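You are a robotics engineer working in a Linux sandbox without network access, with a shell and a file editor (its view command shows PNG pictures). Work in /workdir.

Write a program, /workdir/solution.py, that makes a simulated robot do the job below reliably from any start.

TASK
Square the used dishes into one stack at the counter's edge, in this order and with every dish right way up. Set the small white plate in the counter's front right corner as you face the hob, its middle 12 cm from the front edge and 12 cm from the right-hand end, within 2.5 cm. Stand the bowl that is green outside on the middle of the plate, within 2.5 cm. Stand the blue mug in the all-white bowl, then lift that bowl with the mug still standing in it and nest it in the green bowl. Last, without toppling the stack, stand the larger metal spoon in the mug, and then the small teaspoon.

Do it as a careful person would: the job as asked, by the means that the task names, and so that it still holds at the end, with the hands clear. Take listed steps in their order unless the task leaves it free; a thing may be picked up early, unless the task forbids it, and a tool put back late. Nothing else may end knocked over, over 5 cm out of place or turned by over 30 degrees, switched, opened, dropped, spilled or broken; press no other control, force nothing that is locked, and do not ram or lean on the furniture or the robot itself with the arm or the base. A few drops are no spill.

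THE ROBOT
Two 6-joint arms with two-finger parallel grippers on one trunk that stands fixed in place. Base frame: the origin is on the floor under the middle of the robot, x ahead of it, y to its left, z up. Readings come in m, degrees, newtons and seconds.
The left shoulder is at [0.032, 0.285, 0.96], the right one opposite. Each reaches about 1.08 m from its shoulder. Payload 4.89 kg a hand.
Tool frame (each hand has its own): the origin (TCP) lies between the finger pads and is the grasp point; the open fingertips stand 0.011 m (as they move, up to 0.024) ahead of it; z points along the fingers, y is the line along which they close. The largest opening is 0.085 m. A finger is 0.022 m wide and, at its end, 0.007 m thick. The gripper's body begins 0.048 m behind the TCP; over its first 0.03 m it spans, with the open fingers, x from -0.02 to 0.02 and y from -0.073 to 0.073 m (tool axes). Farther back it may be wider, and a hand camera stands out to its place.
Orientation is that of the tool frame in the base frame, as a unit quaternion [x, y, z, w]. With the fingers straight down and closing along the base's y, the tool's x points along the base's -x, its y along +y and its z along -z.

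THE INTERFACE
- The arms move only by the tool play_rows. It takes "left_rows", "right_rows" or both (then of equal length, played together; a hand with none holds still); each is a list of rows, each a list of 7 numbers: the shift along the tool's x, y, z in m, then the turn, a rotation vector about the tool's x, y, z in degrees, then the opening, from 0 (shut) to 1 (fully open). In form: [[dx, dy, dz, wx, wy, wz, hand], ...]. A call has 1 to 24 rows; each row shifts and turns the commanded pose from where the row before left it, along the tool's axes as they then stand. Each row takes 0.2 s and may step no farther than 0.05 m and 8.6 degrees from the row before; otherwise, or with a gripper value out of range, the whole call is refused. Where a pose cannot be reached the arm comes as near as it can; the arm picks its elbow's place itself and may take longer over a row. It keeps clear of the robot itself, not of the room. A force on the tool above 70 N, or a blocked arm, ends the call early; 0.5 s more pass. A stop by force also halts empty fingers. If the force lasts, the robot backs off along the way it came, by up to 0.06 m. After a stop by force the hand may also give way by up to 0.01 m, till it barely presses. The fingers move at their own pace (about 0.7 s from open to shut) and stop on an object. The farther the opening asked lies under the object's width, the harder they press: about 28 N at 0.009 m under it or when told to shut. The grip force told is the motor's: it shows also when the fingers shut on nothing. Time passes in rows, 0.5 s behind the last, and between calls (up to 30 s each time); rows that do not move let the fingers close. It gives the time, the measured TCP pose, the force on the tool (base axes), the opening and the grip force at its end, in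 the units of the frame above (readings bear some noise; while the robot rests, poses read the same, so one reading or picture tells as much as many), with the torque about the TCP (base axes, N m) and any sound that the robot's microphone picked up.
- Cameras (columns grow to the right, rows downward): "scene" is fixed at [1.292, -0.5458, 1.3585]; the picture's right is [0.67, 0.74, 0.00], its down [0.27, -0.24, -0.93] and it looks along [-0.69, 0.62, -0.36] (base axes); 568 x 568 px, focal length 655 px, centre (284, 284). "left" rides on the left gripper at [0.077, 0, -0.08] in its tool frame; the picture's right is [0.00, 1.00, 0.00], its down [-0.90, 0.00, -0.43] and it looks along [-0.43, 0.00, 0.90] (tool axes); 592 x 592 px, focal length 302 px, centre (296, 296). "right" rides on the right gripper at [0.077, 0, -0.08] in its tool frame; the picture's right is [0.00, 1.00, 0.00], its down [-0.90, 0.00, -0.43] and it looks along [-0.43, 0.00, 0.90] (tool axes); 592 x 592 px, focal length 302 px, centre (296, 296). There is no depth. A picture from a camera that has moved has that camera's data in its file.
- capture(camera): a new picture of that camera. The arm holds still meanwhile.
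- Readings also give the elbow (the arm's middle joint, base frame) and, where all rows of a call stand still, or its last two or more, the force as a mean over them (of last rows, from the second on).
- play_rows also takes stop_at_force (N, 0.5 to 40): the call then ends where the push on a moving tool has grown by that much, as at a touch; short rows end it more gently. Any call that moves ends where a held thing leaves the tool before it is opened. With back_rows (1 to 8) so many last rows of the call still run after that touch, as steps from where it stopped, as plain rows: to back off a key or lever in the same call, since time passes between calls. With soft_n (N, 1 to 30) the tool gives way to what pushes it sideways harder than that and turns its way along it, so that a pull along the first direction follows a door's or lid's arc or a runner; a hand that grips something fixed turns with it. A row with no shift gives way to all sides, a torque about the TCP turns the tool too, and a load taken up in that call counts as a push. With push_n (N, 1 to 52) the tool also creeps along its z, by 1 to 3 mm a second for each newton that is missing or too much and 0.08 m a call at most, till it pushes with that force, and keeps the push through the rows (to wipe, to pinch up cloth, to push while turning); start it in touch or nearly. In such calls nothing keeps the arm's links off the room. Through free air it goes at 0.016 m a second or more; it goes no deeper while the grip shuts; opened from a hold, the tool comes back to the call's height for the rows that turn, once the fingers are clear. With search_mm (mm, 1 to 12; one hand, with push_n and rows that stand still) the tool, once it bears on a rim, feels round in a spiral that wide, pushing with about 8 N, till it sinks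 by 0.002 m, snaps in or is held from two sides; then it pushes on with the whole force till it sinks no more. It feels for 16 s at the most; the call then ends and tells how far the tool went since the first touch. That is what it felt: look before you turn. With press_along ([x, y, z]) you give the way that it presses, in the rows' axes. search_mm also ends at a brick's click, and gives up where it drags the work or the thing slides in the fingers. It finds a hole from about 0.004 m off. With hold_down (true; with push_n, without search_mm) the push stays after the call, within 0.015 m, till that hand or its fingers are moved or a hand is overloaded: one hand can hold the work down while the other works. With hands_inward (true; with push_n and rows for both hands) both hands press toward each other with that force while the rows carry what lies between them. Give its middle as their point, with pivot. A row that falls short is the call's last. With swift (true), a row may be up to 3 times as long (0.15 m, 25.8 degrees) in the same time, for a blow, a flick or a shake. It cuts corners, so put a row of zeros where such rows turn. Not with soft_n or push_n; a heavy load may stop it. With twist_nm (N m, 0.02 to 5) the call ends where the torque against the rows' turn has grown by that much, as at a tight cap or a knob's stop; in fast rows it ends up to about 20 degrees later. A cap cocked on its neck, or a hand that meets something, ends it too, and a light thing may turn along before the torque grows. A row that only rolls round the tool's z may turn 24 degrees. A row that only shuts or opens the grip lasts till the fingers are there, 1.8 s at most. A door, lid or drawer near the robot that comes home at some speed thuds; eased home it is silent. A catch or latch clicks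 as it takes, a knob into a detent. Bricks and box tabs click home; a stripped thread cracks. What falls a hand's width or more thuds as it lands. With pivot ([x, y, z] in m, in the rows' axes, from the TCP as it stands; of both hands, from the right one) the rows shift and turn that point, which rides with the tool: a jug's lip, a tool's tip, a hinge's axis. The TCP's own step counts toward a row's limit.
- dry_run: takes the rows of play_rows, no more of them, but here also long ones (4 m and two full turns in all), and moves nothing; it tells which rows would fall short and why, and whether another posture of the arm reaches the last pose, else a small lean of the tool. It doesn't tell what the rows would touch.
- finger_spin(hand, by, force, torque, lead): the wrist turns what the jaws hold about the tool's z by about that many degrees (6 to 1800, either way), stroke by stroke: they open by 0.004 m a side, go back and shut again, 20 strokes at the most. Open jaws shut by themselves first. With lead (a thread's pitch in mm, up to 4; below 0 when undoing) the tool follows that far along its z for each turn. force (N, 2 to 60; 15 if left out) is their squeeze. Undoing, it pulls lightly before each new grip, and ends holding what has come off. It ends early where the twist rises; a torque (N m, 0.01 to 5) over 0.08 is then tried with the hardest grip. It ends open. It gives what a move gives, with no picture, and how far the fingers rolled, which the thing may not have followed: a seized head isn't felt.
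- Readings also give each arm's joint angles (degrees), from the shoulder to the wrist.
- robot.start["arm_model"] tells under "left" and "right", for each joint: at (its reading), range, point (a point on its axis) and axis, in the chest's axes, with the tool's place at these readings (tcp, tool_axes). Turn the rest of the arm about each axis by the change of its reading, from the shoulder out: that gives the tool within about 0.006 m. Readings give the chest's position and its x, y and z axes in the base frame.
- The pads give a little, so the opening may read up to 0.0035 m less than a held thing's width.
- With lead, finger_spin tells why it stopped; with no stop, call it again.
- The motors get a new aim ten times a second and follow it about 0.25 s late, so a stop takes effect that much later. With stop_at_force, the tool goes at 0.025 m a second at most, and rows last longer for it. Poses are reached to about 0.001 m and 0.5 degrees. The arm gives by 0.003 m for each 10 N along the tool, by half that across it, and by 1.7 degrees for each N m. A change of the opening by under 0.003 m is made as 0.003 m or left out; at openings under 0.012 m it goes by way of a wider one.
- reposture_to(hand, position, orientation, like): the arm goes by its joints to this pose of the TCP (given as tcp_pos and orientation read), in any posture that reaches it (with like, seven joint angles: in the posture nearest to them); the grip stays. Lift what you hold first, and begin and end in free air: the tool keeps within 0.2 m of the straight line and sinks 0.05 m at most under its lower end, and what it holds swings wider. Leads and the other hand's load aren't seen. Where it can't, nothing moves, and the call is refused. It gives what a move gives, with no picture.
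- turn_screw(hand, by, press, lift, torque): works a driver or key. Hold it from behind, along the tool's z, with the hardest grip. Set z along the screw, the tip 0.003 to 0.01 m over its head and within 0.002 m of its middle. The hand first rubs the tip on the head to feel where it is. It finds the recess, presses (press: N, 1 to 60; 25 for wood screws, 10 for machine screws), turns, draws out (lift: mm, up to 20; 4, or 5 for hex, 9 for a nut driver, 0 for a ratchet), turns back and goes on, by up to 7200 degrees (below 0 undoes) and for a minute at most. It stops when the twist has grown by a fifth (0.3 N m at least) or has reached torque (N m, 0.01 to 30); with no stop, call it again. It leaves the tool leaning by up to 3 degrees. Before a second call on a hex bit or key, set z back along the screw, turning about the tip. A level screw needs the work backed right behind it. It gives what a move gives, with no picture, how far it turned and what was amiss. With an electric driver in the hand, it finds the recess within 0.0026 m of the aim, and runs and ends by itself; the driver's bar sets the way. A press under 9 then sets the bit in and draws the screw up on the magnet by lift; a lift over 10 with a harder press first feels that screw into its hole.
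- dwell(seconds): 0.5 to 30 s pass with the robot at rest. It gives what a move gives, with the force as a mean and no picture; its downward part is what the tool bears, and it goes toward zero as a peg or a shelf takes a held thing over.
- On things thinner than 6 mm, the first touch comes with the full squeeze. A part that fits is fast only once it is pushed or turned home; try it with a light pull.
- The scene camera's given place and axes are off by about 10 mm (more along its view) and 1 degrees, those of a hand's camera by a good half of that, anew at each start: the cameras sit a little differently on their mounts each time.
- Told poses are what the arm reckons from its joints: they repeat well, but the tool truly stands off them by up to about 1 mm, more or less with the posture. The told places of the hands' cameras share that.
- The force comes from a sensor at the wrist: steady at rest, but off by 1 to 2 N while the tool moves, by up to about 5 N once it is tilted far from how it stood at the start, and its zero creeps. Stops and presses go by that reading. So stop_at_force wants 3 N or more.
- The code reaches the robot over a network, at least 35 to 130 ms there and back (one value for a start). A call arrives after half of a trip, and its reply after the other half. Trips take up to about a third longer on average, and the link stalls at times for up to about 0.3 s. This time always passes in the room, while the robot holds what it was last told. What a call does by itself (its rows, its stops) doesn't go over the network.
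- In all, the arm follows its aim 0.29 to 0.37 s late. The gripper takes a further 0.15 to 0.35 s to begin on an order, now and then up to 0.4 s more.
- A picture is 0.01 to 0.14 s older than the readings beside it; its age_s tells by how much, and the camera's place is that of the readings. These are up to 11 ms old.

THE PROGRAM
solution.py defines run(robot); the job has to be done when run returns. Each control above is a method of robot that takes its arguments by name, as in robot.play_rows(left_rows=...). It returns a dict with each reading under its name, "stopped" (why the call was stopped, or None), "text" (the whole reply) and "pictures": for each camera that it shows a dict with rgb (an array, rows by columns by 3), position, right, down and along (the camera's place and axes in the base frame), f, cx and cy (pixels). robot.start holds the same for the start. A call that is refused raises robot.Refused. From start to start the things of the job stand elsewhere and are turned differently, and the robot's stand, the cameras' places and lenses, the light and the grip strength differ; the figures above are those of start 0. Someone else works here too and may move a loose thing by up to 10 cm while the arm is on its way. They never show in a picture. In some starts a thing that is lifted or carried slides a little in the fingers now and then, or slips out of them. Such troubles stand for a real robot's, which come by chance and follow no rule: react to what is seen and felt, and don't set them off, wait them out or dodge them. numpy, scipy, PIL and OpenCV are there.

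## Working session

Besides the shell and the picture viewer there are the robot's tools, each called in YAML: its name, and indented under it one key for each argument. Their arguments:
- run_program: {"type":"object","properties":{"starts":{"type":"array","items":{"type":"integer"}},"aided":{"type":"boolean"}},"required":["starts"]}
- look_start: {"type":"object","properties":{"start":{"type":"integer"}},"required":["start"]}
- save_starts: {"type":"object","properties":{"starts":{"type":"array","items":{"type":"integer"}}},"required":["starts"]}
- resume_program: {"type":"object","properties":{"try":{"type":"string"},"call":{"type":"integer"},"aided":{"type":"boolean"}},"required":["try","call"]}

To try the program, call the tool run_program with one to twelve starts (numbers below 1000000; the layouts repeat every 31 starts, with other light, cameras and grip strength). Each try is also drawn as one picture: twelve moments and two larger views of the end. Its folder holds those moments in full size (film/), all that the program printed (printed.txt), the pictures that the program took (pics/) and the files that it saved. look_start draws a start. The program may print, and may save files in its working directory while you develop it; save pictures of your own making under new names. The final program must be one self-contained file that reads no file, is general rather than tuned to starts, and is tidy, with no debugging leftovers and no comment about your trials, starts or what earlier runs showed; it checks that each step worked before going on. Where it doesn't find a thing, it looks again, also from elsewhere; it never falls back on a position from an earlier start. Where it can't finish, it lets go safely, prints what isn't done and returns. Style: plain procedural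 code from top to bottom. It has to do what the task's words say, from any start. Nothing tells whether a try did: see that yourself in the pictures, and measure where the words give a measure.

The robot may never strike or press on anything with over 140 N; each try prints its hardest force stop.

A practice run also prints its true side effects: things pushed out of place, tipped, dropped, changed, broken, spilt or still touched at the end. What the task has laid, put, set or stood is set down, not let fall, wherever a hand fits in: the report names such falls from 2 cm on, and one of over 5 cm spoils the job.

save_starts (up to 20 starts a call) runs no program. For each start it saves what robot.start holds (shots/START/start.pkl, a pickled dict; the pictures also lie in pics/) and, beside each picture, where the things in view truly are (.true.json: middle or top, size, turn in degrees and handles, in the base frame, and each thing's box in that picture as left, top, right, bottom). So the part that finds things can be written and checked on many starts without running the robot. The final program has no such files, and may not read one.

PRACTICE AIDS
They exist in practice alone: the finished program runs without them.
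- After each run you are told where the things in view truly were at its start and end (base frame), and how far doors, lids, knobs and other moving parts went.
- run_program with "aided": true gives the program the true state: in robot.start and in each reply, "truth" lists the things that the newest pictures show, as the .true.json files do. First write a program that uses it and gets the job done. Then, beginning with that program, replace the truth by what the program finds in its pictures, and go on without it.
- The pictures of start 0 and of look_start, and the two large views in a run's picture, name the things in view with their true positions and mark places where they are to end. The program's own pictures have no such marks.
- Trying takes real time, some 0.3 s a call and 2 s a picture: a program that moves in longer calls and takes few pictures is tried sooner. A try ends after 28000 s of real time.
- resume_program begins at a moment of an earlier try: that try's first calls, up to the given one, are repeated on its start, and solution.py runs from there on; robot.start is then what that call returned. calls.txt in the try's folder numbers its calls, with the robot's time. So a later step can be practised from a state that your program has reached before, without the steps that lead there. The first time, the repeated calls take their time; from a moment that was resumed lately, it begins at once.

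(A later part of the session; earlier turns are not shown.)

```bash
cd /workdir; mkdir -p dev; cat > dev/kin.py <<'E'
import numpy as np, pickle
from scipy.spatial.transform import Rotation as Rot
s=pickle.load(open('/workdir/shots/0/start.pkl','rb'))
np.set_printoptions(precision=4,suppress=True)
for h in ['left','right']:
    m=s['arm_model'][h]
    P=np.array(m['point']);A=np.array(m['axis'])
    # bring to zero configuration
    q=np.zeros(7); pts=P.copy(); ax=A.copy(); tcp=np.array(m['tcp']); T=np.array(m['tool_axes']).T
    for j in range(7):
        if j==2: continue
        R=Rot.from_rotvec(ax[j]/np.linalg.norm(ax[j])*np.radians(q[j]-m['at'][j])).as_matrix()
        o=pts[j].copy()
        pts[j+1:]=(pts[j+1:]-o)@R.T+o; ax[j+1:]=ax[j+1:]@R.T; tcp=R@(tcp-o)+o; T=R@T
    print(h);print(np.hstack([pts,ax]));print(tcp);print(T)
E
python3 dev/kin.py
cat > solution.py <<'E'
import numpy as np, pickle
from scipy.spatial.transform import Rotation as Rot
def pose(s,h):
    return np.array(s[h+'_tcp_pos']),Rot.from_quat(s[h+'_orientation']).as_matrix()
def ori(yaw,pitch=0):
    return Rot.from_euler('z',yaw,degrees=True).as_matrix()@Rot.from_euler('y',-pitch,degrees=True).as_matrix()@np.diag([-1.,1,-1])
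def move(robot,s,h,p,R,g,**kw):
    p0,R0=pose(s,h); p=np.array(p,float)
    w=Rot.from_matrix(R0.T@R).as_rotvec()
    n=int(max(1,np.ceil(np.linalg.norm(p-p0)/0.04),np.ceil(np.degrees(np.linalg.norm(w))/8)))
    rows=[]
    for i in range(n):
        Ri=R0@Rot.from_rotvec(w*i/n).as_matrix()
        rows.append([*(Ri.T@(p-p0)/n),*np.degrees(w/n),g])
    rows=[[float(x) for x in r] for r in rows]
    for i in range(0,n,24):
        s=robot.play_rows(**{h+'_rows':rows[i:i+24]},**kw)
    p1,R1=pose(s,h)
    print('move',h,np.round(p,3),'err',np.round(p1-p,4),np.round(np.degrees(Rot.from_matrix(R1.T@R).magnitude()),2),s['stopped'],list(s['pictures']),s['time'],s[h+'_joint angles'])
    return s
def run(robot):
    s=robot.start
    log=[]
    def snap(h):
        r=robot.capture(camera=h); log.append((h,r)); return r
    s=move(robot,s,'right',[0.5,-0.15,1.25],ori(0),1); print(s['text'])
    r=snap('right'); print(r['text'], r.keys())
    for p,R in [([0.55,-0.25,1.25],ori(40)),([0.55,-0.1,1.25],ori(-40)),([0.5,-0.15,1.15],ori(0,25)),([0.6,-0.15,1.15],ori(0,-20)),([0.55,-0.2,1.15],ori(90,0)),([0.55,-0.2,1.05],ori(90,45)),([0.53,-0.2,0.99],ori(90,65)),([0.53,-0.2,1.15],ori(90,20))]:
        s=move(robot,s,'right',p,R,1); snap('right')
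    print(robot.dry_run(right_rows=[[0,0,0.3,0,0,0,1],[0,0,0.8,0,0,0,1]]))
    for p,R in [([0.55,0.45,1.2],ori(0)),([0.6,0.5,1.1],ori(30)),([0.55,0.45,1.05],ori(-40))]:
        s=move(robot,s,'left',p,R,1); snap('left')
    pickle.dump(log,open('log.pkl','wb'))
E
```

```text
left
[[ 0.06    0.42    0.      0.      0.     -1.    ]
 [ 0.06    0.282   0.     -0.      1.      0.    ]
 [ 0.06    0.282   0.      0.      0.      0.    ]
 [ 0.06    0.413   0.425  -0.      1.      0.    ]
 [ 0.06    0.413   0.817   0.     -1.     -0.    ]
 [ 0.06    0.286   0.817   1.      0.      0.0001]
 [ 0.16    0.1861  0.8171  0.      1.      0.    ]]
[0.1599 0.044  0.8171]
[[-1.      0.0001 -0.    ]
 [ 0.      0.     -1.    ]
 [-0.0001 -1.     -0.    ]]
right
[[ 0.06   -0.42    0.      0.      0.      1.    ]
 [ 0.06   -0.282   0.      0.0001  1.0001  0.    ]
 [ 0.06   -0.282   0.      0.      0.      0.    ]
 [ 0.06   -0.413   0.425   0.0001  1.0001  0.    ]
 [ 0.06   -0.4129  0.817  -0.0001 -1.0001  0.    ]
 [ 0.0599 -0.286   0.817  -1.0001  0.0001 -0.0001]
 [ 0.16   -0.1861  0.817  -0.      1.     -0.    ]]
[ 0.16  -0.044  0.817]
[[-1.     -0.0001 -0.    ]
 [-0.      0.      1.    ]
 [-0.0001  1.     -0.    ]]
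```

run_program:
  starts: [0]
  aided: true

```text
start 0: the program ran to its end; ended at 26 s after 25 calls; force stops 0; side effects: none; picture: runs/002_start0/film.png
truly, at the start (base frame, m): side plate middle [0.532, -0.024, 0.92], turned -172.0 degrees; counter front strip top [0.585, 0.7, 0.91], turned -90.0 degrees; scrap bowl middle [0.75, 0.151, 0.944], turned 101.0 degrees; mug middle [0.886, -0.247, 0.957], turned -3.0 degrees; cereal bowl middle [0.565, 0.2, 0.944], turned -90.0 degrees; spoon middle [0.618, 0.637, 0.919], turned 148.0 degrees; teaspoon middle [0.546, 0.396, 0.917], turned 72.0 degrees
truly, at the end (base frame, m): side plate middle [0.532, -0.024, 0.92], turned -172.0 degrees; counter front strip top [0.585, 0.7, 0.91], turned -90.0 degrees; scrap bowl middle [0.75, 0.151, 0.944], turned 101.0 degrees; mug middle [0.886, -0.247, 0.957], turned -3.0 degrees; cereal bowl middle [0.565, 0.2, 0.944], turned -90.0 degrees; spoon middle [0.618, 0.637, 0.919], turned 148.0 degrees; teaspoon middle [0.546, 0.396, 0.917], turned 72.0 degrees; front right knob middle [0.76, 0.4, 0.93], turned to 0.0 degrees (shut 0.0, open 240.0); back right knob middle [0.76, 0.51, 0.93], turned to 0.0 degrees (shut 0.0, open 240.0); oven temperature dial middle [0.443, 0.53, 0.816], turned to 0.0 degrees (shut 0.0, open 260.0); warming knob middle [0.76, 0.7, 0.93], turned to 0.0 degrees (shut 0.0, open 240.0); spoon rest middle [0.865, -0.115, 0.924], turned 3.0 degrees; glass lid middle [0.981, 0.535, 1.073], turned -90.0 degrees; stock pot middle [0.981, 0.533, 0.982], turned -90.0 degrees
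truly, parts that move: front right knob turns from 0 (shut) to 240 (open) degrees: 0 at the start, 0 to 0 on the way, 0 at the end; back right knob turns from 0 (shut) to 240 (open) degrees: 0 at the start, 0 to 0 on the way, 0 at the end; oven temperature dial turns from 0 (shut) to 260 (open) degrees: 0 at the start, 0 to 0 on the way, 0 at the end; warming knob turns from 0 (shut) to 240 (open) degrees: 0 at the start, 0 to 0 on the way, 0 at the end
err [ 0.0004  0.0002 -0.0002] 0.24 None [] 10.4 [12.0, 25.7, 0.0, 54.3, 60.6, 85.8, 11.3]
move right [ 0.55 -0.2   1.15] err [ 0.0004 -0.0005 -0.0003] 0.2 None [] 13.6 [9.7, 3.9, 0.0, 84.9, 88.7, 90.1, -80.4]
move right [ 0.55 -0.2   1.05] err [-0.0001 -0.0001  0.0006] 0.39 None [] 15.6 [-10.1, 1.4, 0.0, 110.4, 102.3, 46.0, -103.8]
move right [ 0.53 -0.2   0.99] err [-0.0004 -0.0001 -0.0005] 0.29 None [] 17.0 [-16.5, 7.4, 0.0, 119.9, 95.3, 29.6, -125.7]
move right [ 0.53 -0.2   1.15] err [-0.0002  0.0001  0.0008] 0.26 None [] 19.1 [0.5, -2.9, 0.0, 93.9, 91.4, 70.1, -89.6]
{'stopped': None, 'text': 'right hand would fall short: row 2 (row 2: joint 2 at its end (1 is at the shoulder); short by 0.124 m and 0.0 degrees; no clear posture reaches the last pose from here)', 'right hand would fall short': 'row 2 (row 2: joint 2 at its end (1 is at the shoulder); short by 0.124 m and 0.0 degrees; no clear posture reaches the last pose from here)', 'truth': [{'name': 'side plate', 'centre': [0.532, -0.024, 0.92], 'size': [0.2, 0.197, 0.02], 'yaw': -172.0, 'tilt': 0, 'foot_top_z': [0.91, 0.93]}, {'name': 'counter front strip', 'top': [0.585, 0.7, 0.91], 'size': [2.1, 0.256], 'yaw': -90.0}, {'name': 'scrap bowl', 'centre': [0.75, 0.151, 0.944], 'size': [0.15, 0.148, 0.068], 'yaw': 101.0, 'tilt': 0, 'foot_top_z': [0.91, 0.978]}, {'name':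 'mug', 'centre': [0.886, -0.247, 0.957], 'size': [0.116, 0.078, 0.095], 'yaw': -3.0, 'tilt': 0, 'foot_top_z': [0.91, 1.005], 'handles': [[0.939, -0.25, 0.965]]}, {'name': 'cereal bowl', 'centre': [0.565, 0.2, 0.944], 'size': [0.15, 0.148, 0.068], 'yaw': -90.0, 'tilt': 0, 'foot_top_z': [0.91, 0.978]}, {'name': 'spoon', 'centre': [0.618, 0.637, 0.919], 'size': [0.189, 0.039, 0.018], 'yaw': 148.0, 'tilt': 0, 'foot_top_z': [0.91, 0.928], 'handles': [[0.641, 0.623, 0.918]]}, {'name': 'teaspoon', 'centre': [0.546, 0.396, 0.917], 'size': [0.14, 0.029, 0.014], 'yaw': 72.0, 'tilt': 0, 'foot_top_z': [0.91, 0.924], 'handles': [[0.54, 0.377, 0.917]]}, {'name': 'spoon rest', 'centre': [0.865, -0.115, 0.924], 'size': [0.218, 0.095, 0.028], 'yaw': 3.0, 'tilt': 0, 'foot_top_z': [0.91, 0.938]}], 'pictures': {}}
move left [0.55 0.45 1.2 ] err [0.0003 0.     0.0002] 0.23 None [] 21.4 [-19.4, -2.0, 0.0, 83.6, 81.5, 89.9, -19.4]
move left [0.6 0.5 1.1] err [0.0001 0.0005 0.0003] 0.37 None [] 23.0 [-22.5, 5.2, 0.0, 90.8, 96.2, 90.3, 7.4]
move left [0.55 0.45 1.05] err [ 0.0004 -0.0003 -0.0001] 0.12 None [] 25.6 [-19.2, -1.1, 0.0, 104.8, 103.8, 90.1, -59.2]
```

```bash
cd /workdir; ls -R runs/002_start0 | head -70; head -60 runs/002_start0/printed.txt | cut -c1-300; cat runs/002_start0/calls.txt | cut -c1-200 | head; cat > dev/mont.py <<'E'
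import sys,cv2,numpy as np,glob
out=sys.argv[1]; cols=int(sys.argv[2]); size=int(sys.argv[3]); fs=sys.argv[4:]
ims=[]
for f in fs:
    im=cv2.resize(cv2.imread(f),(size,size),interpolation=cv2.INTER_AREA); cv2.putText(im,f.split('/')[-1][:-4],(4,16),0,0.5,(0,255,255),1); ims.append(im)
while len(ims)%cols: ims.append(np.zeros_like(ims[0]))
cv2.imwrite(out,np.vstack([np.hstack(ims[i:i+cols]) for i in range(0,len(ims),cols)]))
E
python3 dev/mont.py v/a.jpg 3 592 $(ls runs/002_start0/pics/*.png | tail -6)
```

```text
runs/002_start0:
calls.txt
film
film.png
log.pkl
pics
printed.txt
solution.py

runs/002_start0/film:
00_0s.png
01_0s.png
02_6s.png
03_6s.png
04_14s.png
05_14s.png
06_19s.png
07_19s.png
08_26s.png
09_26s.png
10_26s.png
11_26s.png

runs/002_start0/pics:
000_left.json
000_left.png
000_right.json
000_right.png
000_scene.json
000_scene.png
002_right.json
002_right.png
004_right.json
004_right.png
007_right.json
007_right.png
009_right.json
009_right.png
011_right.json
011_right.png
014_right.json
014_right.png
016_right.json
016_right.png
018_right.json
018_right.png
021_right.json
021_right.png
024_left.json
024_left.png
026_left.json
026_left.png
029_left.json
029_left.png
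move right [ 0.5  -0.15  1.25] err [-0.0003 -0.0005  0.0001] 0.23 None [] 1.6 [16.4, 2.9, 0.0, 71.1, 73.8, 89.9, 16.4]
time: 1.6
left_tcp_pos: [0.427, 0.2064, 1.2386]
left_orientation: [0.0, 1.0, 0.0, 0.0]
left_wrist_force: [0.3, 0.5, -0.6]
left_torque: [-0.1, 0.04, -0.01]
left_grip_width: 0.0853
left_gripper_force: 0.2
left_joint angles: [11.8, -10.2, 0.0, 85.1, 74.9, 90.0, 11.8]
left_elbow: [-0.0149, 0.4291, 1.3779]
right_tcp_pos: [0.4997, -0.1505, 1.2501]
right_orientation: [0.0, 1.0, 0.0, -0.002]
right_wrist_force: [-1.0, 0.8, 0.1]
right_torque: [-0.1, -0.16, -0.01]
right_grip_width: 0.0853
right_gripper_force: 0.0
right_joint angles: [16.4, 2.9, 0.0, 71.1, 73.8, 89.9, 16.4]
right_elbow: [0.0789, -0.407, 1.3842]
right joints allow a turn about the tool's z of: [150.0, -190.0]
chest position: [0.0, -0.0002, 0.9601]
chest axes: [[1.0, 0.0, 0.0], [0.0, 1.0, 0.0], [0.0, 0.0, 1.0]]
taken dict_keys(['stopped', 'text', 'taken', 'truth', 'pictures'])
move right [ 0.55 -0.25  1.25] err [ 0.0003 -0.0004  0.0001] 0.47 None [] 3.6 [4.1, 3.0, 0.0, 71.1, 74.6, 89.9, -35.8]
move right [ 0.55 -0.1   1.25] err [-0.0007  0.001   0.0001] 0.36 None [] 6.4 [20.2, 13.2, 0.0, 59.2, 72.2, 90.3, 60.2]
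move right [ 0.5  -0.15  1.15] err [-0.0005  0.      0.0002] 0.23 None [] 8.4 [20.4, -9.5, 0.0, 106.8, 120.9, 98.2, 18.8]
move right [ 0.6  -0.15  1.15] err [ 0.0004  0.0002 -0.0002] 0.24 None [] 10.4 [12.0, 25.7, 0.0, 54.3, 60.6, 85.8, 11.3]
move right [ 0.55 -0.2   1.15] err [ 0.0004 -0.0005 -0.0003] 0.2 None [] 13.6 [9.7, 3.9, 0.0, 84.9, 88.7, 90.1, -80.4]
move right [ 0.55 -0.2   1.05] err [-0.0001 -0.0001  0.0006] 0.39 None [] 15.6 [-10.1, 1.4, 0.0, 110.4, 102.3, 46.0, -103.8]
move right [ 0.53 -0.2   0.99] err [-0.0004 -0.0001 -0.0005] 0.29 None [] 17.0 [-16.5, 7.4, 0.0, 119.9, 95.3, 29.6, -125.7]
move right [ 0.53 -0.2   1.15] err [-0.0002  0.0001  0.0008] 0.26 None [] 19.1 [0.5, -2.9, 0.0, 93.9, 91.4, 70.1, -89.6]
{'stopped': None, 'text': 'right hand would fall short: row 2 (row 2: joint 2 at its end (1 is at the shoulder); short by 0.124 m and 0.0 degrees; no clear posture reaches the last pose from here)', 'right hand would fall short': 'row 2 (row 2: joint 2 at its end (1 is at the shoulder); short by 0.1
move left [0.55 0.45 1.2 ] err [0.0003 0.     0.0002] 0.23 None [] 21.4 [-19.4, -2.0, 0.0, 83.6, 81.5, 89.9, -19.4]
move left [0.6 0.5 1.1] err [0.0001 0.0005 0.0003] 0.37 None [] 23.0 [-22.5, 5.2, 0.0, 90.8, 96.2, 90.3, 7.4]
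move left [0.55 0.45 1.05] err [ 0.0004 -0.0003 -0.0001] 0.12 None [] 25.6 [-19.2, -1.1, 0.0, 104.8, 103.8, 90.1, -59.2]
1 1.6 s play_rows
2 1.6 s capture
3 3.6 s play_rows
4 3.6 s capture
5 6.4 s play_rows
6 6.5 s capture
7 8.4 s play_rows
8 8.4 s capture
9 10.4 s play_rows
10 10.4 s capture
```

View /workdir/v/a.jpg

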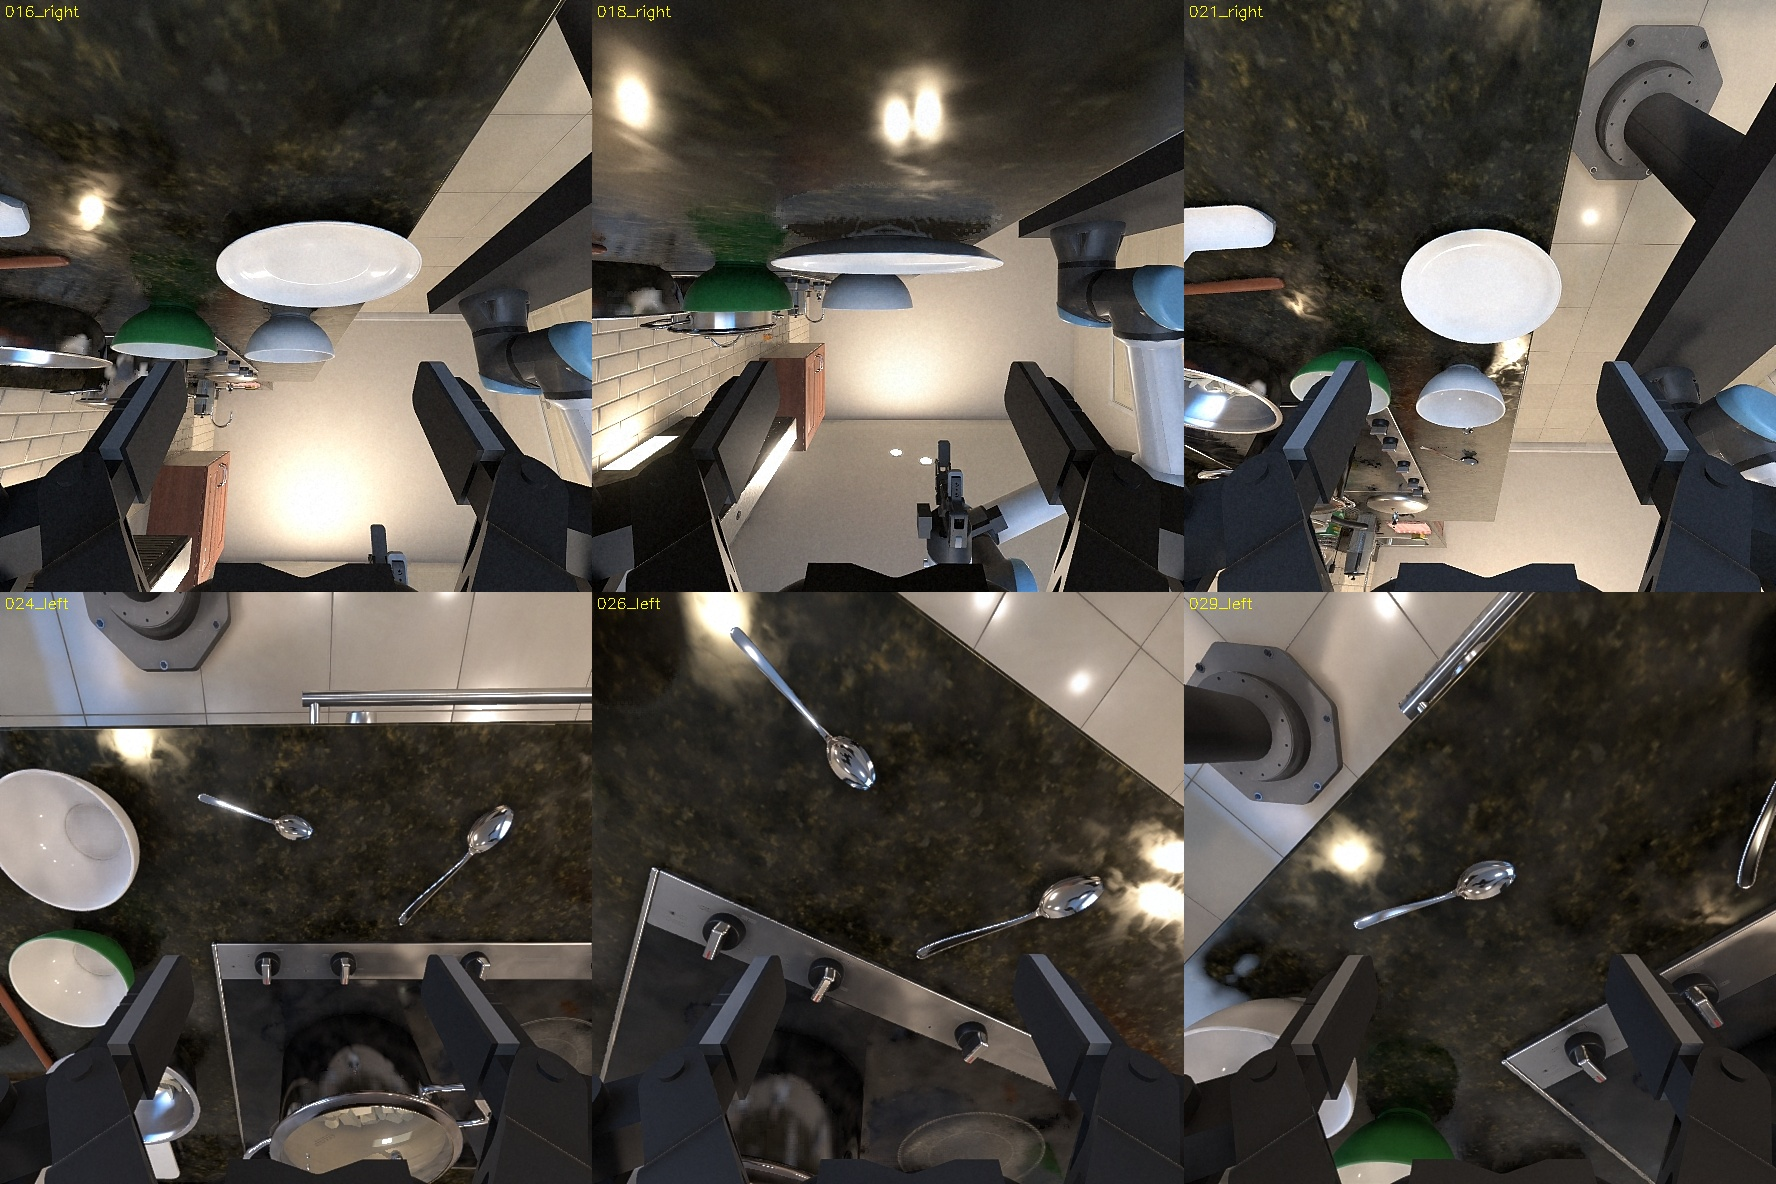

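```bash
cd /workdir; cat > dev/cal0.py <<'E'
import pickle,numpy as np,cv2,json,glob,itertools,sys,time
from scipy.spatial.transform import Rotation as Rot
from scipy.optimize import least_squares
np.set_printoptions(precision=4,suppress=True)
log=pickle.load(open('runs/002_start0/log.pkl','rb'))
hand=sys.argv[1]
s=pickle.load(open('shots/0/start.pkl','rb'))
pics=[s['pictures'][hand]]+[r['pictures'][hand] for h,r in log if h==hand]
def axes(p): return np.column_stack([p['right'],p['down'],p['along']])
sift=cv2.SIFT_create(contrastThreshold=0.015)
F=[]
for p in pics:
    g=cv2.cvtColor(p['rgb'],cv2.COLOR_RGB2GRAY).astype(np.float32)
    g=np.clip(255*np.sqrt(g/255),0,255).astype(np.uint8)
    m=np.full(g.shape,255,np.uint8); m[350:,:200]=0; m[350:,400:]=0; m[530:]=0
    k,d=sift.detectAndCompute(g,m); F.append((np.array([x.pt for x in k]),d)); print(len(k),end=' ')
def rays(p,uv,x):
    d=(uv+x[8]-[p['cx'],p['cy']])/(p['f']*(1+x[6]))
    d=d*(1+x[7]*(d**2).sum(1,keepdims=True))
    A=axes(p); R=A@Rot.from_rotvec(x[3:6]).as_matrix()
    return p['position']+A@x[:3], np.c_[d,np.ones(len(d))]@R.T
def hit(p,uv,x,z=0.91):
    o,d=rays(p,uv,x); return o+d*((z-o[2])/d[:,2:3])
M=[]
x0=np.zeros(10)
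for i,j in itertools.combinations(range(len(pics)),2):
    m=cv2.BFMatcher().knnMatch(F[i][1],F[j][1],k=2)
    m=[(a.queryIdx,a.trainIdx) for a,b in m if a.distance<0.8*b.distance]
    if not m: continue
    m=np.array(m); a=F[i][0][m[:,0]]; b=F[j][0][m[:,1]]
    A=hit(pics[i],a,x0);B=hit(pics[j],b,x0)
    ok=(np.linalg.norm(A-B,axis=1)<0.025)&(A[:,0]>0.46)&(np.linalg.norm(A-pics[i]['position'],axis=1)<0.7)
    if ok.sum()<12: continue
    H,inl=cv2.findHomography(a[ok],b[ok],cv2.RANSAC,2.0); inl=inl.ravel()>0
    if inl.sum()>=12: M.append((i,j,a[ok][inl],b[ok][inl])); print((i,j,int(inl.sum())),end=' ')
print()
def res(x):
    return np.concatenate([((hit(pics[i],a,x,.91+x[9])-hit(pics[j],b,x,.91+x[9]))[:,:2]).ravel()*1000 for i,j,a,b in M])
for free in [[0,1,2,3,4,5],[0,1,2,3,4,5,9],[0,1,2,3,4,5,6,9],[0,1,2,3,4,5,6,7,9]]:
    def f(y):
        x=x0.copy(); x[free]=y; return res(x)
    r=least_squares(f,np.zeros(len(free)),loss='soft_l1',f_scale=0.5,x_scale=0.01)
    print(free,r.x,np.median(np.abs(r.fun)),r.cost)
E
python3 dev/cal0.py right; python3 dev/cal0.py left
python3 -c "
import cv2,numpy as np
a=cv2.imread('runs/002_start0/pics/018_right.png')[200:330,80:430][::-1,::-1]
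b=cv2.imread('runs/002_start0/pics/016_right.png')[205:375,90:440][::-1,::-1]
im=np.vstack([a,b]); im=(255*(im/255.)**0.6).astype(np.uint8)
cv2.imwrite('v/a.png',cv2.resize(im,None,fx=4,fy=4,interpolation=cv2.INTER_CUBIC))"
```

```text
1017 1384 1515 1510 1863 1527 2074 1342 667 1683 (0, 1, 76) (0, 2, 47) (0, 3, 48) (0, 4, 65) (0, 5, 30) (0, 6, 31) (0, 9, 21) (1, 2, 136) (1, 3, 114) (1, 4, 124) (1, 5, 99) (1, 6, 77) (1, 9, 47) (2, 3, 77) (2, 4, 70) (2, 5, 83) (2, 6, 149) (2, 7, 18) (2, 9, 93) (3, 4, 61) (3, 5, 90) (3, 6, 55) (3, 9, 32) (4, 5, 72) (4, 6, 37) (4, 7, 19) (4, 9, 41) (5, 6, 86) (5, 9, 45) (6, 7, 20) (6, 9, 154) (7, 9, 57) 
[0, 1, 2, 3, 4, 5] [-0.0018 -0.0005  0.0031 -0.0012 -0.0005 -0.0016] 0.39904106467031353 648.7963611321841
[0, 1, 2, 3, 4, 5, 9] [-0.0018 -0.0005  0.0031 -0.0012 -0.0006 -0.0015 -0.0001] 0.39759437002757914 648.3116857500952
[0, 1, 2, 3, 4, 5, 6, 9] [-0.0018 -0.0006  0.0026 -0.0014 -0.0007 -0.0015  0.0015 -0.0002] 0.39632933784540525 645.782443591279
[0, 1, 2, 3, 4, 5, 6, 7, 9] [-0.0017 -0.0006  0.0022 -0.0013 -0.0008 -0.0016  0.0021 -0.0018 -0.0002] 0.3967427329611972 644.4565115619957
1376 2162 1832 1682 (0, 1, 128) (0, 2, 72) (0, 3, 82) (1, 2, 403) (1, 3, 235) (2, 3, 247) 
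[0, 1, 2, 3, 4, 5] [-0.0028 -0.0001  0.0042  0.0124 -0.0086  0.0028] 0.23339246520792667 174.6766675864265
[0, 1, 2, 3, 4, 5, 9] [-0.0031 -0.0217  0.0488  0.0121 -0.0074  0.0032 -0.0491] 0.21351352427911863 159.57909677656042
[0, 1, 2, 3, 4, 5, 6, 9] [-0.0028 -0.0141  0.0338  0.0121 -0.0087  0.003  -0.0026 -0.0319] 0.2065444526507254 156.5802279618274
[0, 1, 2, 3, 4, 5, 6, 7, 9] [-0.0028 -0.014   0.0335  0.0121 -0.0087  0.003  -0.0026  0.     -0.0315] 0.20725106843572094 156.57911679873587
```

View /workdir/v/a.png

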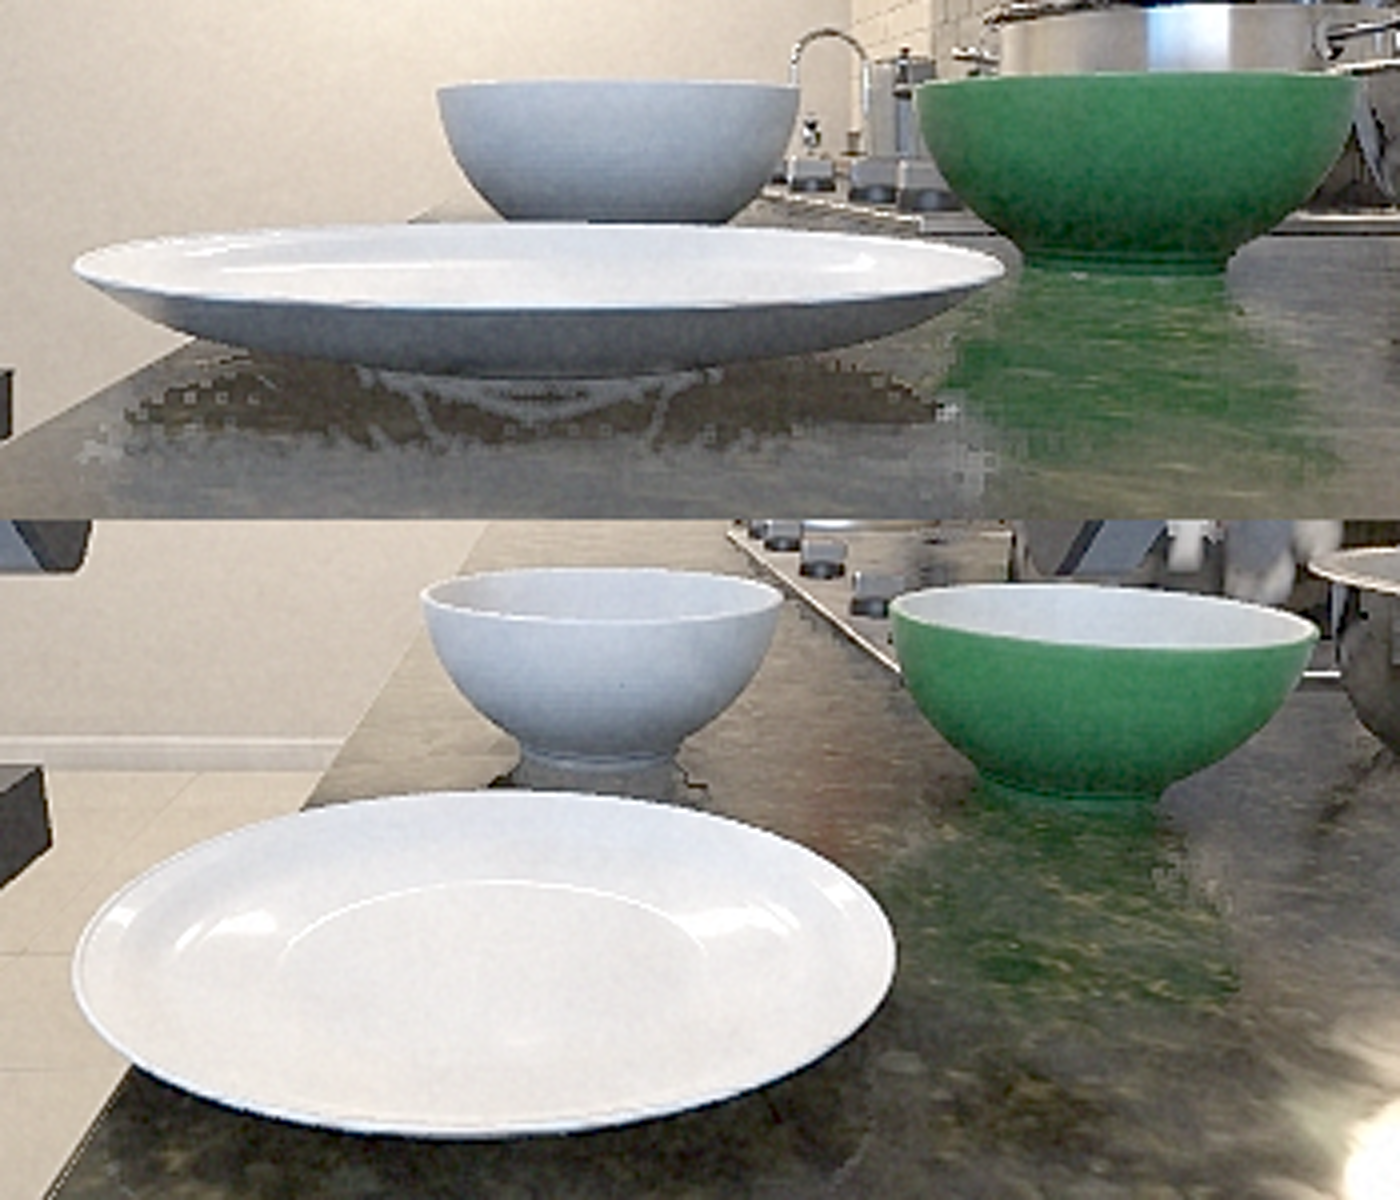

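```bash
cd /workdir; cat > dev/base.py <<'E'
import numpy as np, pickle
from scipy.spatial.transform import Rotation as Rot
UP=np.array([0.,0,1])
MIRROR=np.diag([1.,-1,1])
LIM=np.array([[-170,170],[-95,112],[2,164],[-66,273],[-170,170],[-175,175]],float)
def turn(axis,deg):
    return Rot.from_rotvec(np.radians(deg)*np.asarray(axis,float)/np.linalg.norm(axis)).as_matrix()
def heading(deg):
    return np.array([np.cos(np.radians(deg)),np.sin(np.radians(deg)),0.])
def tool(yaw,pitch=0,roll=0):
    return turn(UP,yaw)@turn([0,1,0],-pitch)@np.diag([-1.,1,-1])@turn(UP,roll)
def ik(h,p,R):
    p=np.array(p,float)
    if h=='left': p=MIRROR@p; R=MIRROR@R@MIRROR
    w=p-0.242*R[:,2]-[0.06,-0.42,0.96]
    r=np.hypot(w[0],w[1])
    if r<0.15: return None
    q1=np.arctan2(w[1],w[0])-np.arcsin(0.134/r)
    Z=turn(UP,-np.degrees(q1)); w=Z@w; A=Z@R
    q6=np.arccos(np.clip(A[1,2],-1,1)); phi=np.arctan2(-A[0,2],-A[2,2])
    x,z=w[0]-0.1*np.cos(phi),w[2]+0.1*np.sin(phi)
    c=(x*x+z*z-0.425**2-0.392**2)/(2*0.425*0.392)
    if abs(c)>1: return None
    q4=np.arccos(c); q2=np.arctan2(x,z)-np.arctan2(0.392*np.sin(q4),0.425+0.392*np.cos(q4))
    B=turn([1,0,0],np.degrees(q6))@turn([0,1,0],-np.degrees(phi))@A
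    q7=np.arctan2(-B[2,0],-B[0,0])
    return np.degrees([q1,q2,q4,q2+q4-phi,q6,q7])
def pose(s,h):
    return np.array(s[h+'_tcp_pos']),Rot.from_quat(s[h+'_orientation']).as_matrix()
def path(p0,R0,p1,R1,step=0.04,deg=8,extra=0):
    q=Rot.from_matrix(R1@R0.T).as_quat()
    psi=(np.degrees(2*np.arctan2(q[2],q[3]))+180)%360-180
    sw=Rot.from_matrix(turn(UP,-psi)@R1@R0.T).as_rotvec()
    psi+=extra
    n=int(max(1,np.ceil(np.linalg.norm(p1-p0)/step),np.ceil(np.hypot(psi,np.degrees(np.linalg.norm(sw)))/deg)))
    return [(p0+(p1-p0)*t,turn(UP,psi*t)@Rot.from_rotvec(sw*t).as_matrix()@R0) for t in np.arange(n+1)/n]
def rows_of(P,g):
    return [[*map(float,a[1].T@(b[0]-a[0])),*map(float,Rot.from_matrix(a[1].T@b[1]).as_rotvec(degrees=True)),float(g)] for a,b in zip(P,P[1:])]
S={}
def status(h):
    s=S['s']; return f"t={s['time']} p={s[h+'_tcp_pos']} F={s[h+'_wrist_force']} T={s[h+'_torque']} w={s[h+'_grip_width']} gf={s[h+'_gripper_force']} q={s[h+'_joint angles']} stop={s['stopped']}"
def move(robot,h,p=None,R=None,g=None,step=0.04,deg=8,tag='',**kw):
    p0,R0=pose(S['s'],h); p=p0 if p is None else np.array(p,float); R=R0 if R is None else R
    if g is not None: S[h]=g
    best=None
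    for extra in (0,360,-360):
        P=path(p0,R0,p,R,step,deg,extra); Q=[ik(h,*x) for x in P]
        if any(q is None for q in Q): continue
        if np.abs(np.diff(np.array(Q),axis=0)).max()<120: best=P;break
    if best is None: print('no path'); best=path(p0,R0,p,R,step,deg)
    rows=rows_of(best,S.get(h,1))
    for i in range(0,len(rows),24):
        S['s']=robot.play_rows(**{h+'_rows':rows[i:i+24]},**kw)
        if S['s']['stopped']: break
    p1,R1=pose(S['s'],h)
    print(tag,h,'err',np.round((p1-p)*1000,1),round(np.degrees(Rot.from_matrix(R1.T@R).magnitude()),1),status(h))
    return S['s']
def grip(robot,h,g,n=3):
    S[h]=g; S['s']=robot.play_rows(**{h+'_rows':[[0,0,0,0,0,0,g]]*n}); print('grip',status(h))
def truth(robot,cam='scene'):
    r=robot.capture(camera=cam)
    S.setdefault('T',{}).update({t['name']:t for t in r['truth']}); return S['T']
def begin(robot):
    S['s']=robot.start; S['T']={t['name']:t for t in robot.start['truth']}
    for h in ('left','right'): S[h]=1 if robot.start[h+'_gripper_force']<5 and robot.start[h+'_grip_width']>0.08 else (0 if robot.start[h+'_gripper_force']>5 else robot.start[h+'_grip_width']/0.085)
E
cat > /tmp/t.py <<'E'
import sys; sys.path.insert(0,'dev')
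from base import *
np.set_printoptions(precision=0,suppress=True,linewidth=200)
s=pickle.load(open('shots/0/start.pkl','rb'))
for h in ['left','right']: print(ik(h,*pose(s,h)),s[h+'_joint angles'])
print(ik('right',[.53,-.2,.99],tool(90,65)),[-16.5, 7.4, 0.0, 119.9, 95.3, 29.6, -125.7])
for h in ['left','right']:
  for az in [-45,-30,-15,0,15,30,45]:
    o=[]
    for c in [(0.44,-0.02),(0.57,-0.12),(0.47,-0.23),(0.57,-0.33)]:
        p=np.array([*c,0.925])-0.1*heading(az)
        o.append(ik(h,p,tool(az,60,90)))
    print(h,az,*o)
E
python3 /tmp/t.py
```

```text
[ 12. -10.  85.  75.  90. -12.] [11.8, -10.2, 0.0, 85.1, 74.9, 90.0, 11.8]
[ 29.  -5.  80.  75.  90. -29.] [29.3, -5.2, 0.0, 80.1, 74.8, 90.0, 29.3]
[-16.   7. 120.  96.  30. 125.] [-16.5, 7.4, 0.0, 119.9, 95.3, 29.6, -125.7]
left -45 [ 25.  23. 154. 235.  72. 101.] [ 30.  31. 128. 218.  77.  98.] [ 50.  34. 121. 215.  94.  88.] [ 48.  44.  97. 201.  93.  88.]
left -30 [ 43.  24. 148. 232. 101.  84.] [ 41.  32. 124. 216.  99.  85.] [ 59.  36. 115. 207. 115.  75.] [ 56.  47.  91. 195. 112.  76.]
left -15 [ 56.  25. 140. 217. 125.  66.] [ 50.  35. 117. 206. 120.  71.] [ 66.  39. 105. 192. 132.  59.] [ 62.  51.  80. 181. 129.  62.]
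left 0 [ 63.  26. 130. 194. 141.  45.] [ 56.  38. 107. 188. 136.  53.] [ 69.  42.  94. 167. 144.  37.] [ 65.  56.  66. 158. 142.  43.]
left 15 [ 66.  26. 119. 159. 149.  17.] [ 59.  40.  95. 160. 147.  29.] [ 71.  46.  79. 132. 150.   8.] [ 67.  63.  46. 123. 149.  16.]
left 30 [ 67.  29. 104. 122. 149. -13.] [ 60.  44.  79. 123. 150.  -1.] [ 71.  54.  56.  93. 148. -20.] None
left 45 [ 65.  36.  87.  92. 145. -36.] [ 60.  53.  56.  86. 147. -27.] [ 69.  73.  14.  52. 142. -42.] None
right -45 [ 63.  31.  95.  97. 145. 146.] [ 48.  29. 107. 131. 150. 175.] [ 48.  14. 130. 140. 150. 175.] [  28.   21.  135.  182.  146. -149.]
right -30 [ 65.  25. 111. 128. 150. 170.] [  47.   27.  120.  169.  148. -155.] [  47.   15.  143.  180.  147. -154.] [  22.   22.  145.  213.  133. -123.]
right -15 [  64.   23.  125.  166.  148. -160.] [  43.   26.  131.  200.  137. -129.] [  40.   18.  154.  216.  135. -126.] [   9.   22.  155.  235.  111. -103.]
right 0 [  61.   24.  136.  200.  139. -132.] [  34.   25.  141.  221.  119. -109.] [  24.   24.  165.  246.  110. -102.] [-13.  24. 163. 246.  78. -83.]
right 15 [  52.   23.  146.  223.  121. -111.] [ 20.  24. 149. 232.  94. -93.] None [-37.  19. 167. 233.  47. -58.]
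right 30 [ 36.  23. 154. 237.  95. -93.] [  3.  22. 153. 232.  67. -75.] None [-47.   0. 163. 184.  32. -24.]
right 45 [ 15.  22. 160. 238.  64. -74.] [-11.  19. 152. 215.  44. -54.] [-52. -45. 164. 107.  31.  15.] [-49.  -4. 150. 140.  30.   8.]
```

```bash
cd /workdir; sed -i 's/q7=np.arctan2(-B\[2,0\],-B\[0,0\])/q7=np.arctan2(B[2,0],-B[0,0])/' dev/base.py; cat > dev/e1.py <<'E'
def run(robot):
    begin(robot)
    T=S['T']; c=np.array(T['side plate']['centre']); top=0.91
    move(robot,'right',[0.45,-0.3,1.2],tool(80,30),1)
    move(robot,'right',[0.43,-0.22,0.995],tool(85,65),1)
    h='left'; az=-20
    for k,(tilt,depth) in enumerate([(22,0.02),(33,0.014)]):
        c=np.array(truth(robot,'right')['side plate']['centre'])
        R=tool(az,90-tilt,90); z=R[:,2]; n=np.cross(z,np.cross(UP,z)); n/=np.linalg.norm(n)
        rim=np.array([c[0],c[1],top+0.016])-0.099*heading(az)
        g=0.016
        p=rim+z*(depth-0.0235)+n*(g/2-0.002)
        print('tip low',(p+z*0.0235-n*(g/2+0.007))[2]-top)
        if k==0: move(robot,h,p-0.05*heading(az)+0.12*UP,R,g/0.085)
        move(robot,h,p-0.04*heading(az)+0.01*UP,R,g/0.085)
        move(robot,h,p-0.025*heading(az),R,stop_at_force=6)
        move(robot,h,p,R,stop_at_force=6,tag='in')
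        truth(robot,'right')
        grip(robot,h,0)
        print(truth(robot,'right')['side plate'])
        move(robot,h,p+0.04*UP,R,step=0.01,tag='lift')
        S['s']=robot.dwell(seconds=2); print(status(h))
        print(truth(robot,'right')['side plate']); robot.capture(camera='left')
        move(robot,h,p-0.005*UP,R,step=0.01,stop_at_force=3,tag='down')
        grip(robot,h,g/0.085)
        move(robot,h,pose(S['s'],h)[0]-0.04*heading(az),R,step=0.01)
        print(truth(robot,'right')['side plate'])
E
cat dev/base.py dev/e1.py > solution.py
```

```text
(no output)
```

run_program:
  starts: [4]
  aided: true

```text
start 4: the program ran to its end; ended at 42 s after 33 calls; force stops 0; side effects: meat plate is still touched; picture: runs/003_start4/film.png
truly, at the start (base frame, m): side plate middle [0.497, -0.073, 0.92], turned -6.0 degrees; counter front strip top [0.535, 0.7, 0.91], turned -90.0 degrees; scrap bowl middle [0.7, 0.14, 0.944], turned -90.0 degrees; mug middle [0.875, -0.257, 0.957], turned -9.0 degrees; cereal bowl middle [0.527, 0.177, 0.944], turned -175.0 degrees; spoon middle [0.51, 0.485, 0.919], turned 178.0 degrees; teaspoon middle [0.466, 0.306, 0.917], turned 13.0 degrees
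truly, at the end (base frame, m): side plate middle [0.479, -0.07, 0.92], turned -8.0 degrees; counter front strip top [0.535, 0.7, 0.91], turned -90.0 degrees; scrap bowl middle [0.7, 0.14, 0.944], turned -90.0 degrees; mug middle [0.875, -0.257, 0.957], turned -9.0 degrees; cereal bowl middle [0.527, 0.177, 0.944], turned -175.0 degrees; spoon middle [0.51, 0.485, 0.919], turned 178.0 degrees; teaspoon middle [0.466, 0.306, 0.917], turned 13.0 degrees; spoon rest middle [0.815, -0.115, 0.924], turned 3.0 degrees
truly, parts that move: top utensil unit drawer slides from 0 (shut) to 475 (open) mm: 0 at the start, 0 to 0 on the way, 0 at the end; store cupboard door turns from 0 (shut) to 108 (open) degrees: 0 at the start, 0 to 0 on the way, 0 at the end
1 q=[55.0, 32.0, 0.0, 135.2, 230.9, 122.1, -75.1] stop=None
{'name': 'side plate', 'centre': [0.51, -0.08, 0.92], 'size': [0.2, 0.197, 0.02], 'yaw': -8.0, 'tilt': 0, 'foot_top_z': [0.91, 0.93]}
tip low 0.0008270183982808099
 left err [-0.5  0.2  0.2] 0.2 t=26.8 p=[0.3745, -0.0307, 0.9464] F=[0.8, 0.9, -0.8] T=[-0.16, -0.07, -0.17] w=0.016 gf=0.1 q=[52.6, 21.4, 0.0, 134.2, 208.0, 117.0, -70.8] stop=None
 left err [-0.3  0.3 -0.2] 0.2 t=28.3 p=[0.3888, -0.0357, 0.936] F=[1.0, 0.9, -0.7] T=[-0.17, -0.04, -0.18] w=0.016 gf=0.0 q=[51.3, 24.0, 0.0, 132.8, 209.5, 116.0, -71.6] stop=None
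in left err [-19.4   7.   -0. ] 0.2 t=29.5 p=[0.3932, -0.0375, 0.9362] F=[1.5, 0.8, -1.3] T=[-0.18, -0.09, -0.19] w=0.016 gf=0.0 q=[51.0, 24.3, 0.0, 132.2, 209.3, 115.8, -71.9] stop=stopped in row 1 (left hand): the force on the tool changed by as much as was asked; the commanded pose now lies on the row's line, as far along as the tool got
grip t=31.3 p=[0.3933, -0.0375, 0.9361] F=[1.2, 0.8, -1.1] T=[-0.17, -0.07, -0.19] w=0.0 gf=29.4 q=[51.0, 24.3, 0.0, 132.2, 209.3, 115.8, -71.9] stop=None
{'name': 'side plate', 'centre': [0.51, -0.08, 0.92], 'size': [0.2, 0.197, 0.02], 'yaw': -8.0, 'tilt': 0, 'foot_top_z': [0.91, 0.93]}
lift left err [ 0.1 -0.2 -0.1] 0.2 t=33.1 p=[0.4127, -0.0447, 0.9761] F=[0.9, 0.8, -1.3] T=[-0.17, -0.11, -0.17] w=0.0 gf=29.9 q=[49.5, 19.3, 0.0, 129.0, 201.5, 114.6, -72.8] stop=None
t=35.7 p=[0.4126, -0.0445, 0.9766] F=[1.1, 1.1, -0.8] T=[-0.18, -0.04, -0.2] w=0.0 gf=29.6 q=[49.5, 19.2, 0.0, 129.0, 201.4, 114.6, -72.8] stop=None
{'name': 'side plate', 'centre': [0.51, -0.08, 0.92], 'size': [0.2, 0.197, 0.02], 'yaw': -8.0, 'tilt': 0, 'foot_top_z': [0.91, 0.93]}
down left err [ 0.7 -0.2 16.7] 0.3 t=38.1 p=[0.4133, -0.0447, 0.9479] F=[3.0, 0.2, 1.8] T=[-0.21, -0.11, -0.18] w=0.0 gf=29.8 q=[49.5, 23.7, 0.0, 129.7, 206.8, 114.6, -72.8] stop=stopped in row 5 (left hand): the force on the tool changed by as much as was asked; the commanded pose now lies on the row's line, as far along as the tool got
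grip t=39.8 p=[0.4125, -0.0445, 0.9483] F=[0.5, 1.6, 2.9] T=[-0.11, -0.05, -0.12] w=0.016 gf=0.1 q=[49.2, 23.3, 0.0, 129.9, 206.4, 113.8, -73.0] stop=None
 left err [ 0.7 -0.3 -1.1] 0.2 t=41.5 p=[0.3756, -0.0311, 0.9472] F=[3.2, -0.9, 1.4] T=[-0.12, -0.05, -0.14] w=0.0165 gf=0.1 q=[52.4, 21.3, 0.0, 134.1, 207.8, 116.8, -70.7] stop=None
{'name': 'side plate', 'centre': [0.479, -0.07, 0.92], 'size': [0.2, 0.197, 0.02], 'yaw': -8.0, 'tilt': 0, 'foot_top_z': [0.91, 0.93]}
```

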